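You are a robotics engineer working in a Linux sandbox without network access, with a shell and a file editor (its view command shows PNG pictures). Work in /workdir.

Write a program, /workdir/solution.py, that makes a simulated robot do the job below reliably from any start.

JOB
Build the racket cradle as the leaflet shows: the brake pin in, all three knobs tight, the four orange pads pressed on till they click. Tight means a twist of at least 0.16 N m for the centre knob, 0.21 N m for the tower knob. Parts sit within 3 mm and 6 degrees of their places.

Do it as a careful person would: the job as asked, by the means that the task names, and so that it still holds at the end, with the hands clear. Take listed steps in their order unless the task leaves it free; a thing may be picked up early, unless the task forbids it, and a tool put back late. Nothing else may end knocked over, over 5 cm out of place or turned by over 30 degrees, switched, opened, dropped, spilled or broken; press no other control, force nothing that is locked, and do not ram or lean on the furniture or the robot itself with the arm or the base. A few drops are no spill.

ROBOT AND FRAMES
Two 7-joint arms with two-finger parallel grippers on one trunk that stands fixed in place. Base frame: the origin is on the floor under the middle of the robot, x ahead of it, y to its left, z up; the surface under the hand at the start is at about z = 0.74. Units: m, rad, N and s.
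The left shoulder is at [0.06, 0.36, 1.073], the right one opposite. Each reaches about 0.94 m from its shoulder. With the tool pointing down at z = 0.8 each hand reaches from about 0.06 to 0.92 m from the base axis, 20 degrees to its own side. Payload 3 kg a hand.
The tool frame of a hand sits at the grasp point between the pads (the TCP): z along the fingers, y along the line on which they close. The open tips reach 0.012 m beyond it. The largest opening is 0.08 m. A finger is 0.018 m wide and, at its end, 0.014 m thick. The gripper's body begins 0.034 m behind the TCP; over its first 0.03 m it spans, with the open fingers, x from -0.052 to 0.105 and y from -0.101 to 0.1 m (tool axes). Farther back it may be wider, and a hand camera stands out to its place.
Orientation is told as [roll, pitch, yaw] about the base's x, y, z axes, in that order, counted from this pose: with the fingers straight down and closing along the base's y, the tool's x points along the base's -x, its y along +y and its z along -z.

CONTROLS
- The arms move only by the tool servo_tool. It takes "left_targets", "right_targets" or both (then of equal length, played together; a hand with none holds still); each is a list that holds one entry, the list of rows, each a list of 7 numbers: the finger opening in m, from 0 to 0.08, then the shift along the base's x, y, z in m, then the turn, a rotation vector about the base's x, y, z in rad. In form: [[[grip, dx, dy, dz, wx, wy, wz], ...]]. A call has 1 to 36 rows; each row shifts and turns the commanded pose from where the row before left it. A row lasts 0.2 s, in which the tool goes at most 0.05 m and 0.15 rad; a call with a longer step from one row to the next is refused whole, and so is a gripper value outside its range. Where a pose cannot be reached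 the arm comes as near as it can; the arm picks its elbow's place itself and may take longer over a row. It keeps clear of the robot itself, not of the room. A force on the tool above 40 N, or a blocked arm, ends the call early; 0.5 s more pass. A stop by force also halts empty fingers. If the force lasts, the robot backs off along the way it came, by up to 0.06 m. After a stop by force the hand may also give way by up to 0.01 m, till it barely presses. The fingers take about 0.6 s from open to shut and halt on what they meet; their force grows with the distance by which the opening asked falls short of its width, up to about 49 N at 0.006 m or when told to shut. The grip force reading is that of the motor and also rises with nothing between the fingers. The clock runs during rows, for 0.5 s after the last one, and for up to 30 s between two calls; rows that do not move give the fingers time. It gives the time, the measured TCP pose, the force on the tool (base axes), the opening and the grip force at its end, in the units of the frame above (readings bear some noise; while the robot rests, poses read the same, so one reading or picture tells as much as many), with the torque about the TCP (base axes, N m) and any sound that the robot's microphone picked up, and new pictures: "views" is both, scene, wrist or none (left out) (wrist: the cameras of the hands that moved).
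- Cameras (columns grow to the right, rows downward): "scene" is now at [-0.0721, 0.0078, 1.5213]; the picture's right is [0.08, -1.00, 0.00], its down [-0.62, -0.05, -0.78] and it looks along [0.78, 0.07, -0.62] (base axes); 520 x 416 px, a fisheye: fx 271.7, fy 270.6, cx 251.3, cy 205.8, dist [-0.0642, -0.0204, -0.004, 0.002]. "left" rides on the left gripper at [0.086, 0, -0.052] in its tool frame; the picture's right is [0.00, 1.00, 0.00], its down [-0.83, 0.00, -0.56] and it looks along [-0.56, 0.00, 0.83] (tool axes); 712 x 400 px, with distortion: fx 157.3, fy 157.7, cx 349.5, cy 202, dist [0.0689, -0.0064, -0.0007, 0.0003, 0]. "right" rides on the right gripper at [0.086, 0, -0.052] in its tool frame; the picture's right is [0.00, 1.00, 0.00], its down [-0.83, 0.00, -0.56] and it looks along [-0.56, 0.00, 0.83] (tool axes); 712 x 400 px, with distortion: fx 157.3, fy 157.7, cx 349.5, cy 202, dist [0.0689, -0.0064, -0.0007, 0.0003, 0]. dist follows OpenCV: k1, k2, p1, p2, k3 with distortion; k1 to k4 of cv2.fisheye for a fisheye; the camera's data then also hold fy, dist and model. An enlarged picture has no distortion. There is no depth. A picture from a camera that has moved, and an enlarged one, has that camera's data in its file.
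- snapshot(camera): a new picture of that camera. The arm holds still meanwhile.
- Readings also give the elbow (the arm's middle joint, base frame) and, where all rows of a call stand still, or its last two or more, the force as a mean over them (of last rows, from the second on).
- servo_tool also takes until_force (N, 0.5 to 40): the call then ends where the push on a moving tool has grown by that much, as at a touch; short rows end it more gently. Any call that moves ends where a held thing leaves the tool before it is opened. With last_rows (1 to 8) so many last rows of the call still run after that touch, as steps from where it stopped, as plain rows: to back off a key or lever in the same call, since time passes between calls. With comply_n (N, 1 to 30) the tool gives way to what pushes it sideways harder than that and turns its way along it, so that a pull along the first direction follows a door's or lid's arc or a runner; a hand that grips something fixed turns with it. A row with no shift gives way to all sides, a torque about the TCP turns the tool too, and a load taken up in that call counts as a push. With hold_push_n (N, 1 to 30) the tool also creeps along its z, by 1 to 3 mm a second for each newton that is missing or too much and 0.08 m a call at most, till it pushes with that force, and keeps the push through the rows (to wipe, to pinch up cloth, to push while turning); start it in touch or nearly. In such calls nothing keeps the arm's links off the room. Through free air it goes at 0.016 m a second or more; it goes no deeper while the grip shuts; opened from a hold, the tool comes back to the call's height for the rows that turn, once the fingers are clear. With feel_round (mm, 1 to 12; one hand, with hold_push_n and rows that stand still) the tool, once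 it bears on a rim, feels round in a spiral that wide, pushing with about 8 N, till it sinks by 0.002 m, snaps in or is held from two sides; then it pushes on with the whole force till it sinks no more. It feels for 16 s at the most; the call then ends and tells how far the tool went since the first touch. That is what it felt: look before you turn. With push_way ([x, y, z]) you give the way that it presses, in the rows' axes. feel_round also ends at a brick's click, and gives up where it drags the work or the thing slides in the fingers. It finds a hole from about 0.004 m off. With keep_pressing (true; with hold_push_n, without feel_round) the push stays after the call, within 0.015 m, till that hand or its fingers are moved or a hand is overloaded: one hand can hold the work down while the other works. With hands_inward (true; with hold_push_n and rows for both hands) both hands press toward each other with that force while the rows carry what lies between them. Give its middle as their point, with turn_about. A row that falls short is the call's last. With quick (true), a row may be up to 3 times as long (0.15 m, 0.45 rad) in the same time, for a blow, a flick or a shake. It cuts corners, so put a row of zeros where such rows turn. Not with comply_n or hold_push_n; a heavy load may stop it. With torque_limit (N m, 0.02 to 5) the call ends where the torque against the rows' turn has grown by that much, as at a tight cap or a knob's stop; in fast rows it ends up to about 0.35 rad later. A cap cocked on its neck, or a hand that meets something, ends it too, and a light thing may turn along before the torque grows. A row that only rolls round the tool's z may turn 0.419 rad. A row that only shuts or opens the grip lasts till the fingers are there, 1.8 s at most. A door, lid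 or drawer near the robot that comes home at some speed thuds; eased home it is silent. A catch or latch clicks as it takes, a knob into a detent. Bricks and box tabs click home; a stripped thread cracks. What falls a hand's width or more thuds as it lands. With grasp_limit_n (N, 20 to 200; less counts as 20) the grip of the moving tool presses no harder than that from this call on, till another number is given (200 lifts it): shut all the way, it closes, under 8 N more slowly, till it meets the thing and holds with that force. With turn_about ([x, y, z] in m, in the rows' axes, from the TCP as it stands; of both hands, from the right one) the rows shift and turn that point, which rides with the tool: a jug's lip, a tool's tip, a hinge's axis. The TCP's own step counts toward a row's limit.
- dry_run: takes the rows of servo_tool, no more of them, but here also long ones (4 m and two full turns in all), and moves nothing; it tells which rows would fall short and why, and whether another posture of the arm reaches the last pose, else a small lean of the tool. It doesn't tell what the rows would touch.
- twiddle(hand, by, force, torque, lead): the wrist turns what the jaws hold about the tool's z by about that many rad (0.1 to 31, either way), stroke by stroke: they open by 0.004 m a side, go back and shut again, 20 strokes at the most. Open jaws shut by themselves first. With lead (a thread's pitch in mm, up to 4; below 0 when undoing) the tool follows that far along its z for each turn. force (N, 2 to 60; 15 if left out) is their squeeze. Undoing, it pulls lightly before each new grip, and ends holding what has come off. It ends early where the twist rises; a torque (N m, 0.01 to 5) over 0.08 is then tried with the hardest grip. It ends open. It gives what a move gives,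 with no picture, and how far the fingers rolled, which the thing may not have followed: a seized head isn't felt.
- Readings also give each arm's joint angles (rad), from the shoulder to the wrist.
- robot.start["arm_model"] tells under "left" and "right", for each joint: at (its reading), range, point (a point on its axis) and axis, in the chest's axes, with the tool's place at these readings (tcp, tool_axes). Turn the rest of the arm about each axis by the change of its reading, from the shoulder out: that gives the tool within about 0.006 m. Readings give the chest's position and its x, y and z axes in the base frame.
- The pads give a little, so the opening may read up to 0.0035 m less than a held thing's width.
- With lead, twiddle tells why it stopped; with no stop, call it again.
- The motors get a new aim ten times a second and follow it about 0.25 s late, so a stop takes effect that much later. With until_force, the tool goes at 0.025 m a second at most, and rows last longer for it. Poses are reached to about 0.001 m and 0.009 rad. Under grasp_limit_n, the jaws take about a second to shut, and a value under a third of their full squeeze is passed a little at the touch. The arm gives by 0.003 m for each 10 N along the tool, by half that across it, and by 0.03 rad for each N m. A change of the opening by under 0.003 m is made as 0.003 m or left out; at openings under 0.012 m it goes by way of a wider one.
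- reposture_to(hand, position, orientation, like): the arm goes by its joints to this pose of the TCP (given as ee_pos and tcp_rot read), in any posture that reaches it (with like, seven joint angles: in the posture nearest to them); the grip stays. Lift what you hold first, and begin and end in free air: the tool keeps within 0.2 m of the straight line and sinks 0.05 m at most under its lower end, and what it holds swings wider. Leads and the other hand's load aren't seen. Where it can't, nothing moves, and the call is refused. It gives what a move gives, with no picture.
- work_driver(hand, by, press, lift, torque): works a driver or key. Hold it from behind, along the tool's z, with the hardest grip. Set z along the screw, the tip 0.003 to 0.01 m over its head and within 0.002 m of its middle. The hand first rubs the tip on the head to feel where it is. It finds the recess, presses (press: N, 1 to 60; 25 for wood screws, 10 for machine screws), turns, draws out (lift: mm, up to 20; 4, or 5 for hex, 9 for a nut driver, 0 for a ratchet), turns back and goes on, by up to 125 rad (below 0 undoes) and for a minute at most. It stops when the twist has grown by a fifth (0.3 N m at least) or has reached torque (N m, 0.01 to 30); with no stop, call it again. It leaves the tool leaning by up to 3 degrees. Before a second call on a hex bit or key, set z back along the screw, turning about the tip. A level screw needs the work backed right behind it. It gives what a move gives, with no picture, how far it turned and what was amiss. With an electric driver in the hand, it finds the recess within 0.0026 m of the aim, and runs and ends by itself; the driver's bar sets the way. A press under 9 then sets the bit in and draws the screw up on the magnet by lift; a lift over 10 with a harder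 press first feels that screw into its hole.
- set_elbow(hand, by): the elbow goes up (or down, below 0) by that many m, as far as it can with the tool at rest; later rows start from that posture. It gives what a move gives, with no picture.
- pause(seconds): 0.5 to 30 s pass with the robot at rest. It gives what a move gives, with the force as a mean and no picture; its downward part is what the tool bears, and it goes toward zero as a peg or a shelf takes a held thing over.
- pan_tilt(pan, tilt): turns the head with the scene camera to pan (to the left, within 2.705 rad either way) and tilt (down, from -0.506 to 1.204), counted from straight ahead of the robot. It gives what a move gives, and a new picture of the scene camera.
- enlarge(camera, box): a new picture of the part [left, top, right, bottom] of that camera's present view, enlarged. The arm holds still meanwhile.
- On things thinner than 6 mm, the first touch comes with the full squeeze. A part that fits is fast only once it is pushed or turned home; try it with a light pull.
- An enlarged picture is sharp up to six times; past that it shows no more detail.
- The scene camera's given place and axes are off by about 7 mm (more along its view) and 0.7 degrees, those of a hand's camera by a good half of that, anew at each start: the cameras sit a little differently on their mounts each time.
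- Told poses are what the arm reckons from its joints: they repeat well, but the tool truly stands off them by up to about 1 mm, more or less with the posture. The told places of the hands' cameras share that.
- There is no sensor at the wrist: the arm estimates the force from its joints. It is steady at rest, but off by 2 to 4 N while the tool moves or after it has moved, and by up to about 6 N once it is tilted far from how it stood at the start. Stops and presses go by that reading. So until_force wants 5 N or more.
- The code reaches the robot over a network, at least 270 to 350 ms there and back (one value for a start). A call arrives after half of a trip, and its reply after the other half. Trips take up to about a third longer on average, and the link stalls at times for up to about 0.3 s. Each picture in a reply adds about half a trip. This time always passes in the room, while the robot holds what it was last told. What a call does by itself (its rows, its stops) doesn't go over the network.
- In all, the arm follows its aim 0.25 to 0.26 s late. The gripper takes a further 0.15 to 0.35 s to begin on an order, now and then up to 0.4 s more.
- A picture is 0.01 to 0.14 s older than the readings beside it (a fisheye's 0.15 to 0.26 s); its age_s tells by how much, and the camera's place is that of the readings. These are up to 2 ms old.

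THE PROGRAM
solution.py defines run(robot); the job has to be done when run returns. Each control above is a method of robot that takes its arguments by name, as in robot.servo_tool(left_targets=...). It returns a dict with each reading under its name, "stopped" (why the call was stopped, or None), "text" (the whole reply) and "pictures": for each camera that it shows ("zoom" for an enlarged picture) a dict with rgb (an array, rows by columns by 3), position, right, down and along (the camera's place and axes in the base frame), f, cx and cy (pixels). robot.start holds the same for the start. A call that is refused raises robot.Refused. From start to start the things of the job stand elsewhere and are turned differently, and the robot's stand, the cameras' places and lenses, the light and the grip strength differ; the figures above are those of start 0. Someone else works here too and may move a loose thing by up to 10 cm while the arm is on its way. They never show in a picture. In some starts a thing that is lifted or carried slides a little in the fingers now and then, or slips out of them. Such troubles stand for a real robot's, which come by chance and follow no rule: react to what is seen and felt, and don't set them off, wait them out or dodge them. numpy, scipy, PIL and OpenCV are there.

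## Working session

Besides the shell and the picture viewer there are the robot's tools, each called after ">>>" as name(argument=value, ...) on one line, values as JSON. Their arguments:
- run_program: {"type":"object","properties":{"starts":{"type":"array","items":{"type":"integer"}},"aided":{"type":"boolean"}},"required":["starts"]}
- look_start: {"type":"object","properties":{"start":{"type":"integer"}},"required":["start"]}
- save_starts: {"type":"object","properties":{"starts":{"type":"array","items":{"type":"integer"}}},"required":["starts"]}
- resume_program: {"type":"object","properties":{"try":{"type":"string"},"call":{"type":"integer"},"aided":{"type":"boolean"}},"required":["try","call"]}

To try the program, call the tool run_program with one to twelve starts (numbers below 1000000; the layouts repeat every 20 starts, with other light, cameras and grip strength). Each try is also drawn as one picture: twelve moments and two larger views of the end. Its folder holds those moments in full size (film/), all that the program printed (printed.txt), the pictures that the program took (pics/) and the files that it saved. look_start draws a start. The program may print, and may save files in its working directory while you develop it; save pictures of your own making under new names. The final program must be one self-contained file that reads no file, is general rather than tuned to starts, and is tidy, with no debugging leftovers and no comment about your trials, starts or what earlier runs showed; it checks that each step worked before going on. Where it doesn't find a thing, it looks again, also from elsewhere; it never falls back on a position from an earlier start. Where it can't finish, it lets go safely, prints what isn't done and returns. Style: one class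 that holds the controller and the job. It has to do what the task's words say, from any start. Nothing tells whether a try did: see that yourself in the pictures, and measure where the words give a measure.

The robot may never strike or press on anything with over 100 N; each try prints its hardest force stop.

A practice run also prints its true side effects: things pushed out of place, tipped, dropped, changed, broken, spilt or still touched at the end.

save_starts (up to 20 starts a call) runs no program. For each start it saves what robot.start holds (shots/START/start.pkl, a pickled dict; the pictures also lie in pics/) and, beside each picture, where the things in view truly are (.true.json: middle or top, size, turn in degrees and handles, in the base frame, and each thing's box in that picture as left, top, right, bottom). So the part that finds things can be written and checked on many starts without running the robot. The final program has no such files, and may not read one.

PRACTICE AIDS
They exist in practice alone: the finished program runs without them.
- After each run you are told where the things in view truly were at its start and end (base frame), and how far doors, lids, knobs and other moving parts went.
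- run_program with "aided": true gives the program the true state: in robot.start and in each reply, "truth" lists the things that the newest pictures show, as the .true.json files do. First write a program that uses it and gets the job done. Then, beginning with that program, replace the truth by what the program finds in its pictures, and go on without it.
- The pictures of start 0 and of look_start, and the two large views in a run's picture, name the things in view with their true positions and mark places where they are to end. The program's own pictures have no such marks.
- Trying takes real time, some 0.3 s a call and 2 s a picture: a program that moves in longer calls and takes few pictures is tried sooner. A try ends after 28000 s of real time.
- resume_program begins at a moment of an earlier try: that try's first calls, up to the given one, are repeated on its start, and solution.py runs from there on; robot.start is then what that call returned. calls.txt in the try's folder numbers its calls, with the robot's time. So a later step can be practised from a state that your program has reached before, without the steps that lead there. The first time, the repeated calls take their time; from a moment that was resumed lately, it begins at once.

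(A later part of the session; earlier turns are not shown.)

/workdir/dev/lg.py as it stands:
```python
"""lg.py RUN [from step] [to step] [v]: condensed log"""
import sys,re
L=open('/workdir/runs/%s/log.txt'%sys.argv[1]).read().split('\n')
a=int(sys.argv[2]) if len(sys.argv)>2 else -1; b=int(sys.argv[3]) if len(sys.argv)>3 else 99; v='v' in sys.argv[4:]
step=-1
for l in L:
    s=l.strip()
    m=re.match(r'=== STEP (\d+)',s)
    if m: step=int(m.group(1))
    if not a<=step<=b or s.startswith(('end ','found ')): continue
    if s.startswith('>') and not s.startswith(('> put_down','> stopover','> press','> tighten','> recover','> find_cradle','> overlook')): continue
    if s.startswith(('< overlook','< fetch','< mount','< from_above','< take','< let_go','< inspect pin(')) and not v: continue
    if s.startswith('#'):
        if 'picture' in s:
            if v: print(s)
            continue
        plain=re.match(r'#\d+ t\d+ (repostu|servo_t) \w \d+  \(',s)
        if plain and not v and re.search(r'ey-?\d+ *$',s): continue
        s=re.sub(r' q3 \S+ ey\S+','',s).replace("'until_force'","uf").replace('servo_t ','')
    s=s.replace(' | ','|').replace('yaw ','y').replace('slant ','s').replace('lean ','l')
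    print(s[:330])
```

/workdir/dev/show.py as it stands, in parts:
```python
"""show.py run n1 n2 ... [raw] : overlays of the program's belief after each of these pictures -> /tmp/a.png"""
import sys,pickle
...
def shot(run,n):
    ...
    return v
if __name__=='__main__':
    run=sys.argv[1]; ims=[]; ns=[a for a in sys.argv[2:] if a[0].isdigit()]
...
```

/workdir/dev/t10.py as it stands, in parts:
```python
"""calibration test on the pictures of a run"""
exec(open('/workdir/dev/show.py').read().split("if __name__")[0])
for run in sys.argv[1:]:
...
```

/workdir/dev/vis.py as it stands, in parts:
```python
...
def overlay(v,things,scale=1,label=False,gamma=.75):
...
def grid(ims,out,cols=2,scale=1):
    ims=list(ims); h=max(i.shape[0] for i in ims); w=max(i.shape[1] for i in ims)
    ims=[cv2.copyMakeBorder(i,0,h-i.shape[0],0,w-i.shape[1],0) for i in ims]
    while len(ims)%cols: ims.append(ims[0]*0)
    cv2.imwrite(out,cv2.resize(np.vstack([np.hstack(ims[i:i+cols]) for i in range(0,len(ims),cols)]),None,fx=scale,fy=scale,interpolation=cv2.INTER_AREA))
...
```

```bash
cd /workdir && python - <<'E'
import sys; sys.argv=['x']
exec(open('/workdir/dev/show.py').read().split("if __name__")[0])
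ims=[]
for run,n in (('023_start6',38),('023_start6',39),('023_start7',76),('023_start7',136),('023_start2',33),('023_start2',134)):
    v=shot(run,n); im=overlay(v,v.held or v.things); cv2.putText(im,run+' %d %s'%(n,v.e['tag']),(4,14),0,.5,(255,255,255),1); ims.append(im)
grid(ims,'/tmp/a.png',cols=3,scale=.7)
E
python dev/lg.py 023_start6 3 3 2>/dev/null| cut -c1-170 | head -16
```

```text
=== STEP 3 centre knob resume at call 107 cpu 15
< plan plan[right c0.28 take(641.4 -144.4 761.2|y14.8 s0.0) w38 o52 early0.0 seat(481.8 207.8 807.0|y87.1 l0.0)]
< inspect centre knob(640.8 -144.5 749.1|y-1.7 l0.0) s0.82 centre knob(640.8 -144.5 749.0|y43.3 l0.0) s0.82
< plan plan[right c0.03 take(640.8 -144.5 761.2|y13.3 s0.0) w38 o52 early0.0 seat(481.8 207.8 807.0|y42.1 l0.0)]
#115 t213 r 9 {uf: 7.0} (640.8 -144.8 770.8|y13.3 s0.2) w52.1 F[1, -1, -1] Tz0.12
#116 t215 r 4 {uf: 7.0} (640.9 -144.4 761.0|y13.3 s0.3) w52.1 F[1, 0, 0] Tz-0.12
#117 t217 r 1 {'grasp_limit_n': 200} (641.0 -144.3 761.2|y13.3 s0.3) w35.6 F[0, -1, 0] Tz-0.12
TRUE knob (641, -144, 757) y88 t0
< measure_grasp  (640.8 -144.4 749.1|y-1.7 l0.1) in tool [ 0.26  0.   12.12] [ 0.   0.3 15. ]
< gauge_grasp  bias [-0. -0.  0.] in tool [ 0.26  0.   12.12]
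#119 t219 r 5 {uf: 14} (641.0 -144.2 776.2|y13.3 s0.3) w35.6 F[1, 0, -2] Tz0.02
TRUE knob (498, 234, 867) y132 t0
< track True base(481.3 206.2 740.0|y-108.1 l0.0) s0.58
TRUE knob (481, 207, 849) y132 t0
< measure_grasp  (482.4 208.7 838.8|y42.2 l0.4) in tool [-2.3  -0.08 14.55] [-0.   0.5 14.9]
#126 t230 r 4 {uf: 7.0} (479.6 203.9 838.1|y56.7 s0.9) w35.6 F[0, 0, -2] Tz0.13
```

View /tmp/a.png

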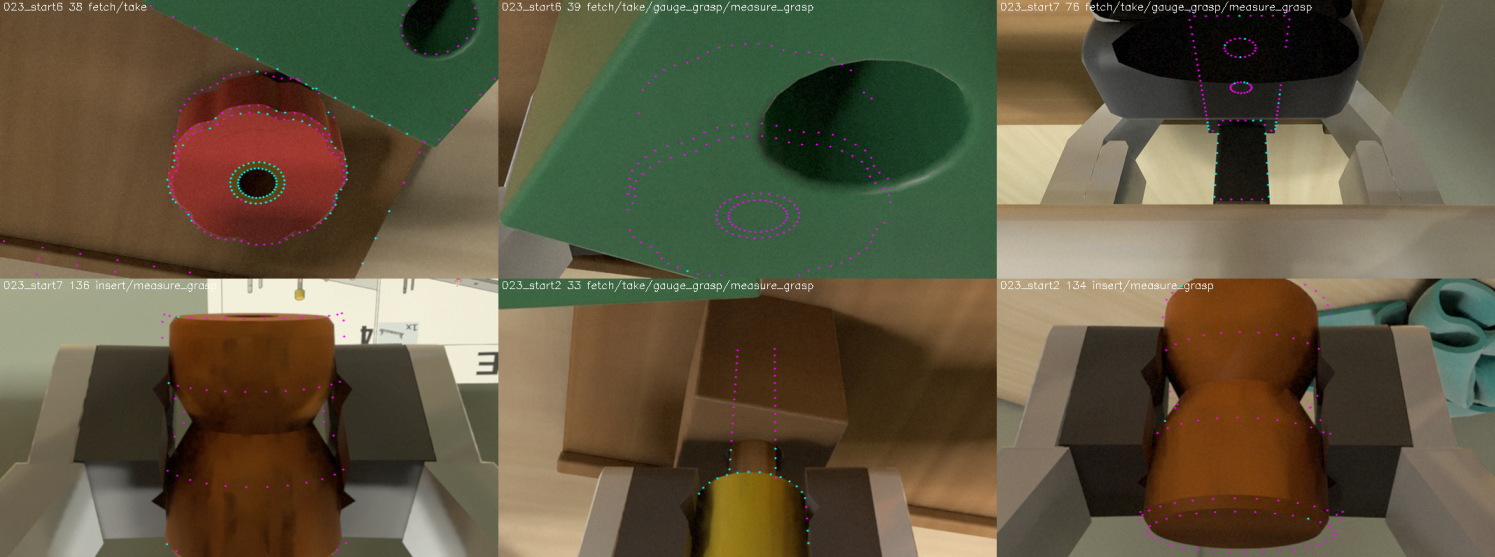

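```bash
cd /workdir; wc -l src/*.py; sed -n 1,420p src/f_job.py
```

```text
  177 src/a_geometry.py
  128 src/b_models.py
  190 src/c_edges.py
  285 src/d_finding.py
  231 src/e_reach.py
  842 src/f_job.py
 1853 total
# ---------------------------------------------------------------------------------- the controller

HOMES = {'left': frame((330, 445, 1120), tool_axes(-QUARTER_TURN)), 'right': frame((300, -580, 1120), FINGERS_DOWN)}
SURE = 0.4
LONGEST_STRETCH = 714.0
TIGHT = 0.4
STROKE = 2.0
PITCH = 1.0


class CradleBuilder:
    """Holds what is known of the table, moves the arms and builds the cradle.

    A step that goes wrong raises RuntimeError; it is then tried afresh from a new look.
    """

    def __init__(self, robot):
        self.robot = robot
        self.readings = dict(robot.start)
        self.things = []
        self.bounds = np.array([(150, -900), (FAR, 900)])
        self.left, self.right = self.hands = [self.new_hand(name) for name in HOMES]
        self.busy = None
        self.base = None
        self.lost_at = None
        self.clicks = 0

    def new_hand(self, name):
        start = self.robot.start
        hand = Record(name=name, chain=arm_chain(start['arm_model'][name], start), opening=80.0, held=None, grasp=None,
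                      held_width=0.0, bias=np.zeros(3), source=None, room=80.0, mount=np.eye(4), tint=TABLE_TINT, home=HOMES[name])
        picture = start['pictures'][name]
        hand.camera = inverse(self.tool(hand)) @ view_of(picture, np.eye(4)).told
        hand.lens = Record(f=picture['f'], axis=np.array([picture['cx'], picture['cy']]), bend=picture['dist'][:2],
                           size=np.array(picture['rgb'].shape[1::-1]))
        return hand

    # Readings and plain moves

    def call(self, control, **arguments):
        reply = getattr(self.robot, control)(**arguments)
        self.readings.update(reply)
        self.clicks += any(sound in str(reply.get('heard')) for sound in ('snap', 'click'))
        return reply

    def tool(self, hand):
        axes = Rotation.from_euler('xyz', self.readings[f'{hand.name}_tcp_rot']).as_matrix() @ FINGERS_DOWN
        return frame(np.array(self.readings[f'{hand.name}_ee_pos']) * 1000, axes)

    def joints(self, hand):
        return np.array(self.readings[f'{hand.name}_joint angles'])

    def width(self, hand):
        return self.readings[f'{hand.name}_gripper_width'] * 1000

    def play(self, hand, poses, **options):
        """Moves the tool through the poses, one to a row, and returns the last reply."""
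        poses = [self.tool(hand), *poses]
        rows = [np.r_[hand.opening / 1000, (b - a)[:3, 3] / 1000, rotvec(b[:3, :3] @ a[:3, :3].T)].tolist()
                for a, b in zip(poses, poses[1:])]
        for first in range(0, len(rows), 36):
            reply = self.call('servo_tool', **{f'{hand.name}_targets': [rows[first:first + 36]]}, **options)
            self.check_hold(hand, reply)
            if reply['stopped']:
                break
        return reply

    def move(self, hand, goal, step=20.0):
        """Moves straight through free air, unless the hand is as good as there."""
        miss = goal - self.tool(hand)
        if norm(miss[:3, 3]) > 2.5 or np.abs(miss[:3, :3]).max() > 0.02:
            self.arrive(hand, goal, self.play(hand, poses_between(self.tool(hand), goal, step)))

    def swing_to(self, hand, goal, joints):
        """Goes to the goal by the joints, and ends with the elbow up."""
        angles = Rotation.from_matrix(goal[:3, :3] @ FINGERS_DOWN).as_euler('xyz')
        try:
            reply = self.call('reposture_to', hand=hand.name, position=(goal[:3, 3] / 1000).tolist(),
                              orientation=angles.tolist(), like=joints.tolist())
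        except self.robot.Refused as refusal:
            raise RuntimeError(f'the {hand.name} arm cannot change its posture: {refusal}') from None
        self.check_hold(hand, reply)
        self.arrive(hand, goal, reply)

    def arrive(self, hand, goal, reply):
        if reply['stopped'] or norm((goal - self.tool(hand))[:3, 3]) > 15:
            raise RuntimeError(f'the {hand.name} arm stopped: {reply["stopped"] or "it fell short"}')

    def feel_down(self, hand, goal, force=7.0, step=4.0):
        """Moves toward the goal until something is met, and tells how far above it the tool stopped."""
        self.play(hand, poses_between(self.tool(hand), goal, step=step), until_force=force)
        return self.tool(hand)[2, 3] - goal[2, 3]

    def lift(self, hand, by):
        self.move(hand, shifted(self.tool(hand), by * UP), step=12)

    def draw_up(self, hand, by):
        """Lifts the held part gently; tells whether it came free."""
        poses = poses_between(self.tool(hand), shifted(self.tool(hand), by * UP), step=3)
        return not self.play(hand, poses, until_force=14)['stopped']

    def jaws(self, hand, opening, **options):
        hand.opening = float(opening)
        self.play(hand, [self.tool(hand)], **options)

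    def check_hold(self, hand, reply):
        """If the part has left the fingers, notes where it has to be looked for."""
        if hand.held and (self.width(hand) < hand.held_width - 6 or 'left the tool' in (reply['stopped'] or '')):
            part, hand.held = hand.held, None
            self.lost_at = self.tool(hand)[:3, 3]
            self.jaws(hand, hand.room)
            raise RuntimeError(f'the {part.kind} slipped out of the fingers')

    # Ways through the room

    def ground(self, margin, heights=None):
        """The heights that a hand has to stay above."""
        return widened(height_map(self.things) if heights is None else heights, margin)

    def has_room(self, hand, posture, ground):
        """Tells whether the arm keeps off the table's things, the left wall, both shoulders and the other hand's home."""
        links = link_points(posture)
        x, y, z = np.vstack([links, apply(posture.tool, HAND_CORNERS)]).T
        wall = y > np.where(x < 200, 485, self.bounds[1, 1] - 20)
        shoulders = (np.hypot(x - 60, np.abs(y) - 360) < 105) & (z < 1150)
        other = (z > 1085) & (x < 450) & (y < -450 if hand is self.left else y > 365)
        return not (wall | shoulders | other).any() and overlap(ground, links) < 10

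    def reaches(self, hand, tool, ground):
        posture = elbow_up(hand.chain, tool)
        return bool(posture) and self.has_room(hand, posture, ground)

    def outline_points(self, hand):
        if hand.held:
            return np.vstack([hand_points(self.width(hand)), apply(hand.grasp, hand.held.shape.skin)])
        return hand_points(self.width(hand), hand.opening)

    def legs(self, hand, stops, ground):
        """The postures from stop to stop, or None.

        The first and the last leg are straight; those between go by the joints where the elbow would drift outward.
        """
        legs, joints = [], self.joints(hand)
        for index, (start, stop) in enumerate(zip([self.tool(hand), *stops], stops)):
            postures = follow(hand.chain, joints, poses_between(start, stop, 50, 0.25))
            clear = postures and (index == 0 or all(self.has_room(hand, posture, ground) for posture in postures))
            by_joints = 0 < index < len(stops) - 1 and not (clear and abs(postures[-1].joints[2]) < 0.35)
            if by_joints:
                end = elbow_up(hand.chain, stop, 0.08)
                count = end and int(np.abs(end.joints - joints).max() / 0.04) + 2
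                postures = end and [posture_of(hand.chain, between) for between in np.linspace(joints, end.joints, count)]
                clear = end and all(self.has_room(hand, posture, ground) for posture in postures[count // 4::3])
            if not clear:
                return None
            joints = postures[-1].joints
            legs.append(Record(stop=stop, postures=postures, by_joints=by_joints))
        return legs

    def route(self, hand, goal):
        """The lowest way to the goal: up, then across and round in some order, then down."""
        a, b, points, ground = self.tool(hand), goal, self.outline_points(hand), self.ground(10)
        middle = (a[:3, 3] + b[:3, 3]) / 4 + np.r_[hand.chain.points[1, :2] + (450, 0), min(a[2, 3], b[2, 3])] / 2
        ways = [[a, b], [a, frame(b[:3, 3], a[:3, :3]), b], [a, frame(a[:3, 3], b[:3, :3]), b],
                [a, frame(middle, a[:3, :3]), frame(middle, b[:3, :3]), b], [a, frame(middle, FINGERS_DOWN), b]]
        levels = [8 + max(pose[2, 3] + overlap(ground, apply(pose, points)) for p, q in zip([a, *way], way)
                          for pose in poses_between(p, q, 12, 0.1)) for way in ways]
        for extra, index in itertools.product((0, 70), np.argsort(levels + 25 * np.arange(len(ways)))):
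            level = levels[index] + extra
            for _ in range(4):
                legs = self.legs(hand, [raised(stop, level) for stop in ways[index]] + [goal], ground)
                if not legs:
                    break
                lack = max([overlap(ground, apply(posture.tool, points)) + 8
                            for leg in legs if leg.by_joints for posture in leg.postures], default=0)
                if lack < 1:
                    return legs
                level = max(level, min(a[2, 3], b[2, 3])) + lack + 4
        raise RuntimeError(f'the {hand.name} arm finds no way')

    def travel(self, hand, goal):
        """Takes the hand, and what it holds, over everything on the table to the goal."""
        if self.busy not in (None, hand):
            self.park(self.busy)
        self.busy = hand
        for leg in self.route(hand, goal):
            if leg.by_joints:
                self.swing_to(hand, leg.stop, leg.postures[-1].joints)
            else:
                self.move(hand, leg.stop, 25 if leg.stop is goal or hand.held else 48)
        if not hand.held and abs(self.width(hand) - hand.opening) > 2.5:
            self.jaws(hand, hand.opening)

    def park(self, hand):
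        self.busy = hand
        self.travel(hand, hand.home)
        self.busy = None

    # Looking

    def picture(self, hand, point=None, radius=None):
        """An enlarged picture of the ball around a point, or of all that the hand's camera sees."""
        lens, tool = hand.lens, self.tool(hand)
        middle, half = lens.size / 2, lens.size / 2
        if point is not None:
            local = apply(inverse(tool @ hand.camera @ hand.mount), point + radius * np.r_[np.eye(3)[:2], -np.eye(3)[:2],
                                                                                           [0.5 * UP, -0.5 * UP]])
            flat = np.clip(local[:, :2] / np.maximum(local[:, 2:], 5), -2, 2)
            square = np.minimum(norm(flat) ** 2, 5)[:, None]
            pixels = flat * (1 + lens.bend[0] * square + lens.bend[1] * square ** 2) * lens.f + lens.axis
            pixels = np.clip(pixels, 0, lens.size)
            half = half * np.clip((np.ptp(pixels, axis=0) / lens.size).max(), 1 / 6, 1)
            middle = np.clip((pixels.min(0) + pixels.max(0)) / 2, half, lens.size - half)
        corners = [round(float(edge)) for edge in (*(middle - half), *(middle + half))]
        view = view_of(self.call('enlarge', camera=hand.name, box=corners)['pictures']['zoom'], hand.mount)
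        view.masks = colour_masks(view, hand.tint)
        view.screens = [Record(kind='hand', shape=hand_shape(self.width(hand)), pose=tool)]
        if hand.held:
            hand.held.pose = tool @ hand.grasp
            view.screens.append(hand.held)
        return view

    def look(self, hand, point, offset, radius):
        """Takes a picture of the ball around a point, with the camera as near to the offset from it as the arm allows."""
        ground, points, now = self.ground(10), self.outline_points(hand), self.tool(hand)
        inward = unit((hand.chain.points[1] + (400, 0, 0) - point) * (1, 1, 0))
        yaws = np.r_[np.arctan2(-now[1, 0], -now[0, 0]), np.arange(-12, 12) * np.pi / 12]
        options = []
        for yaw, tilt, back in itertools.product(yaws, (0, 0.3, -0.3), (0, 50, 110, 180, 260)):
            axes, eye = tool_axes(yaw, tilt), point + offset + back * inward
            tool = frame(eye - axes @ hand.camera[:3, 3], axes)
            across, down, along = (point - eye) @ axes @ hand.camera[:3, :3]
            high = np.arctan2(down, along) - np.arctan2(radius, norm(point - eye)) * 0.75
            if abs(across) < along and down < 0.15 * along and stretch(hand.chain, tool) < LONGEST_STRETCH:
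                turn = np.arccos(np.clip((np.trace(now[:3, :3].T @ axes) - 1) / 2, -1, 1))
                cost = 0.3 * turn + 2 * abs(tilt) + back / 50 + 8 * max(0, -0.9 - high) + self.effort(hand, tool)
                options.append((cost, tool))
        best = (np.inf, None)
        for cost, tool in sorted(options, key=lambda option: option[0])[:150]:
            rise = max(0, 12 + overlap(ground, apply(tool, points))) if cost < best[0] else BLOCKED
            if rise < 250 and cost + rise / 60 < best[0] and self.reaches(hand, shifted(tool, rise * UP), ground):
                best = (cost + rise / 60, shifted(tool, rise * UP))
        if best[1] is None:
            raise RuntimeError(f'the {hand.name} hand finds no place to look from')
        self.travel(hand, best[1])
        return self.picture(hand, point, radius)

    def hand_near(self, point):
        return min(self.hands, key=lambda hand: norm((point - hand.chain.points[1])[:2]) - 120 * (hand is self.busy))

    def of(self, kind):
        return [thing for thing in self.things if thing.kind == kind]

    def loose(self, kind=None):
        return [thing for thing in self.things if thing.kind in PARTS and not thing.carrier and kind in (None, thing.kind)]

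    def without(self, *gone):
        return [thing for thing in self.things if not any(thing is other for other in gone)]

    def notice(self, view, wanted=PARTS):
        """Follows the loose parts that the view shows, and looks for those that are not where they were."""
        for thing in self.loose():
            others = self.without(thing)
            if shown_share(view, thing, others) > 0.75:
                trials = [copied(thing), copied(thing)]
                slide(view, trials[1], 10, others)
                for trial in trials:
                    refine([view], trial, [4, 4, 0.4, 0.003, 0.003, 0.1], reaches_for(view, trial, 2.5), others)
                best = max(trials, key=lambda trial: rate([view], trial, others))
                thing.score, thing.pose = best.score, best.pose if best.score > SURE else thing.pose
        for least, kind in itertools.product((0.62, SURE), PARTS):
            doubtful = [thing for thing in self.loose(kind) if thing.score < SURE]
            if len(self.of(kind)) - len(doubtful) < SHAPES[kind].count and (kind in wanted or least > SURE):
                known = self.without(*(thing for thing in self.loose() if thing.score < SURE))
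                self.things += detect(view, kind, known, self.bounds + [[-20], [20]], least)
                ranked = sorted(self.loose(kind), key=lambda thing: thing.score)
                self.things = self.without(*ranked[:max(0, len(self.of(kind)) - SHAPES[kind].count)])

    def overlook(self, point, offset=(-70, 0, 390), wanted=PARTS):
        view = self.look(self.hand_near(point), np.r_[point[:2], TABLE + 10], np.array(offset), 215)
        self.notice(view, wanted)
        return view

    def search(self, kind):
        """Looks for the missing parts of a kind, where one was lost and on the trays; for the last one, everywhere."""
        middle = centre(self.base)
        places = [self.lost_at] + [centre(tray) for tray in self.things if tray.kind in TRAYS]
        places += [middle + (x, y, 0) for y in (0, -280, 280, -560, 520) for x in (-60, 220)]
        looks = itertools.product([(-70, 0, 340), (0, 110, 260), (0, -110, 260)], places)
        for index, (offset, place) in enumerate([*looks, (None, None)]):
            doubtful = sum(thing.score < SURE for thing in self.loose(kind))
            if len(self.of(kind)) - doubtful == SHAPES[kind].count or index > 2 and len(self.loose(kind)) > doubtful:
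                return
            if offset and (place[:2] > self.bounds[0] - 50).all() and (place[:2] < self.bounds[1]).all():
                self.overlook(place, offset, [kind])
        raise LookupError(f'no {kind} is to be seen on the table')

    def inspect(self, hand, part):
        """Measures a loose part in two close views and returns it, or the one of its kind that now lies there."""
        kind, radius, point = part.kind, part.shape.radius, centre(part)
        height = max(150, 1.3 * radius + 40) * UP
        lying = 0.8 < lean(part.pose) < 2.4
        side = 75 * unit(part.pose[:3, 2] * (1, 1, 0)) if lying else 45 * unit(self.tool(hand)[:3, 1] * (1, 1, 0))
        views = [self.look(hand, point, height + side, radius + 60)]
        self.notice(views[0], [kind])
        others = self.without(*(thing for thing in self.loose(kind) if norm(centre(thing) - point) < 20))
        rivals = [part] + detect(views[0], kind, others, point[:2] + [[-radius - 15], [radius + 15]], 0.25)
        slide(views[0], part, 10, others)
        views.append(self.look(hand, point, height - side, radius + 60))
        best = max(rivals, key=lambda rival: settle(views, rival, others))
        if best.score < 0.3:
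            self.things, self.lost_at = others, point
            self.notice(views[1], [kind])
            raise RuntimeError(f'the {kind} is not where it was')
        if kind == 'pad':
            find_hole_end(views, best)
            settle(views, best, others, 1.5)
        best.score = max(best.score, SURE + 0.05)
        self.things = others + [best]
        return best

    def survey(self):
        """Finds the table, what stands on it and the parts, and calibrates both cameras."""
        views = []
        for hand, place in ((self.right, (400, -300, 1110)), (self.left, (400, 200, 1110))):
            self.travel(hand, frame(place, FINGERS_DOWN))
            views.append(self.picture(hand))
        self.base = self.find_fixture('base', views, self.bounds)
        self.lost_at = middle = centre(self.base)
        self.bounds = table_bounds(views, self.base)
        for hand, view in zip((self.right, self.left), views):
            hand.tint = table_tint(view, self.bounds + [[20], [-20]])
            view.masks = colour_masks(view, hand.tint)
        trays = [self.find_fixture(kind, views, np.where(keep, self.bounds, middle[1]))
                 for kind, keep in zip(TRAYS, ([[1, 0], [1, 1]], [[1, 1], [1, 0]]))]
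        view = self.look(self.left, middle + (150, 0, -30), np.array([-150, 0, 400]), 330)
        self.things += detect(view, 'bar', self.things, self.bounds, 0.5)[:1]
        self.things += find_leaflet(view, self.things, self.bounds)[:1]
        for hand, tray in zip(self.hands, trays):
            self.calibrate(hand, tray)
        for thing in self.of('bar') + self.of('leaflet'):
            seen = project(view, thing.pose[:3, 3])
            corrected = copied(view, pose=view.told @ self.left.mount)
            thing.pose = frame(on_level(corrected, seen, TABLE), thing.pose[:3, :3])

    def find_fixture(self, kind, views, bounds):
        """Takes the best match in the views; while there is none, looks from further places."""
        views = list(views)
        for place in [(560, 100, 1110), (560, -250, 1110), (560, 380, 1110), None]:
            found = [thing for view in views for thing in detect(view, kind, self.without(*self.of(kind)), bounds, 0.35)]
            if found:
                self.things.append(max(found, key=lambda thing: thing.score))
                return self.things[-1]
            if place:
                hand = self.hand_near(np.array(place))
                self.travel(hand, frame(place, FINGERS_DOWN))
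                views = [self.picture(hand)]
        raise LookupError(f'the {kind} is not to be seen')

    def calibrate(self, hand, tray):
        """Finds how the camera sits on the hand from the parts on a tray, seen with the hand turned several ways."""
        wanted = [kind for kind in PARTS if (kind in ('arm', 'support')) == (hand is self.left) and kind != 'bar']
        first = self.look(hand, centre(tray), np.array([-70, 0, 390]), 215)
        hand.tint = table_tint(first, self.bounds + [[20], [-20]])
        first.masks = colour_masks(first, hand.tint)
        settle([first], tray, self.things, 10)
        self.notice(first, wanted)
        marks = [thing for thing in self.loose() if thing.kind in wanted and thing.score > 0.5 and lean(thing.pose) < 0.1]
        for mark in marks:
            mark.pose = resting(mark.shape, rot(0, 0, heading(mark.pose)), centre(mark), self.things)
        middle, ground, views = np.r_[min(centre(tray)[0], 720), centre(tray)[1], TABLE], self.ground(10), [first]
        for x, y, yaw in ((-60, 0, -1.7), (-25, -45, 0), (85, 45, 0), (0, 0, 1.7), (-70, 0, 1.9)):
            pose = frame(middle + (x, y, 160), tool_axes(yaw))
            if self.reaches(hand, pose, ground):
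                self.travel(hand, pose)
                views.append(self.picture(hand, middle, 135))
        sightings = [sighting(view, mark, self.things) for view in views for mark in marks]
        hand.mount = fit_mount([seen for seen in sightings if seen], marks, hand.mount)
        first.pose = first.told @ hand.mount
        settle([first], tray, self.things, 8)
        self.notice(first, wanted)

    # Planning

    def plan(self, part, seats, slack, holds=None, others=None, grips=None):
        """The cheapest way for one hand to take the part to one of the seats, or None.

        The hand may let go up to slack mm above the seat where it has no room further down.
        """
        heights = height_map(self.without(part) if others is None else others)
        grips = grips or grips_of(part, holds or HOLDS[part.kind], heights)
        if not grips:
            return None
        takes = np.array([grip.tool for grip in grips])
        puts = seats[None] @ (inverse(part.pose) @ takes)[:, None]
        awkward = np.array([[grip.cost] for grip in grips]) + 0.6 * slant(puts) ** 2 + 2 * np.maximum(-puts[..., 2, 0] - 0.3, 0)
        costs = np.array([awkward + self.effort(hand, puts) + self.effort(hand, takes)[:, None] + 0.2 * (hand is not self.busy)
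                          for hand in self.hands])
        grounds = [self.ground(margin, heights) for margin in (5, 2)]
        known = {}

        def room(side, tool, grip, least):
            """How far the hand must stay above the pose, and what that costs; None if it can't get there."""
            key = side, grip.opening, grip.width, least, (np.round(tool, 2) + 0).tobytes()
            if key not in known:
                points = apply(tool, hand_points(grip.opening, grip.width))
                rises = [max(0, 1.2 + overlap(ground, points)) for ground in grounds]
                cost, rise = min((0.6 * index + 0.08 * rise + BLOCKED * (rise > least), rise) for index, rise in enumerate(rises))
                fits = cost < BLOCKED and self.reaches(self.hands[side], shifted(tool, rise * UP), grounds[0])
                known[key] = (cost, rise) if fits else None
            return known[key]

        best = None
        for index in np.argsort(costs, axis=None)[:4000]:
            side, which, seat = np.unravel_index(index, costs.shape)
            cost, grip = costs[side, which, seat], grips[which]
            if cost > (best.cost - 0.05 if best else BLOCKED) or len(known) > 500:
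                break
            end = room(side, puts[which, seat], grip, slack)
            if end and (not best or cost + end[0] < best.cost) and room(side, grip.tool, grip, 2):
                best = Record(cost=cost + end[0], hand=self.hands[side], grip=grip, seat=seats[seat], early=end[1])
```

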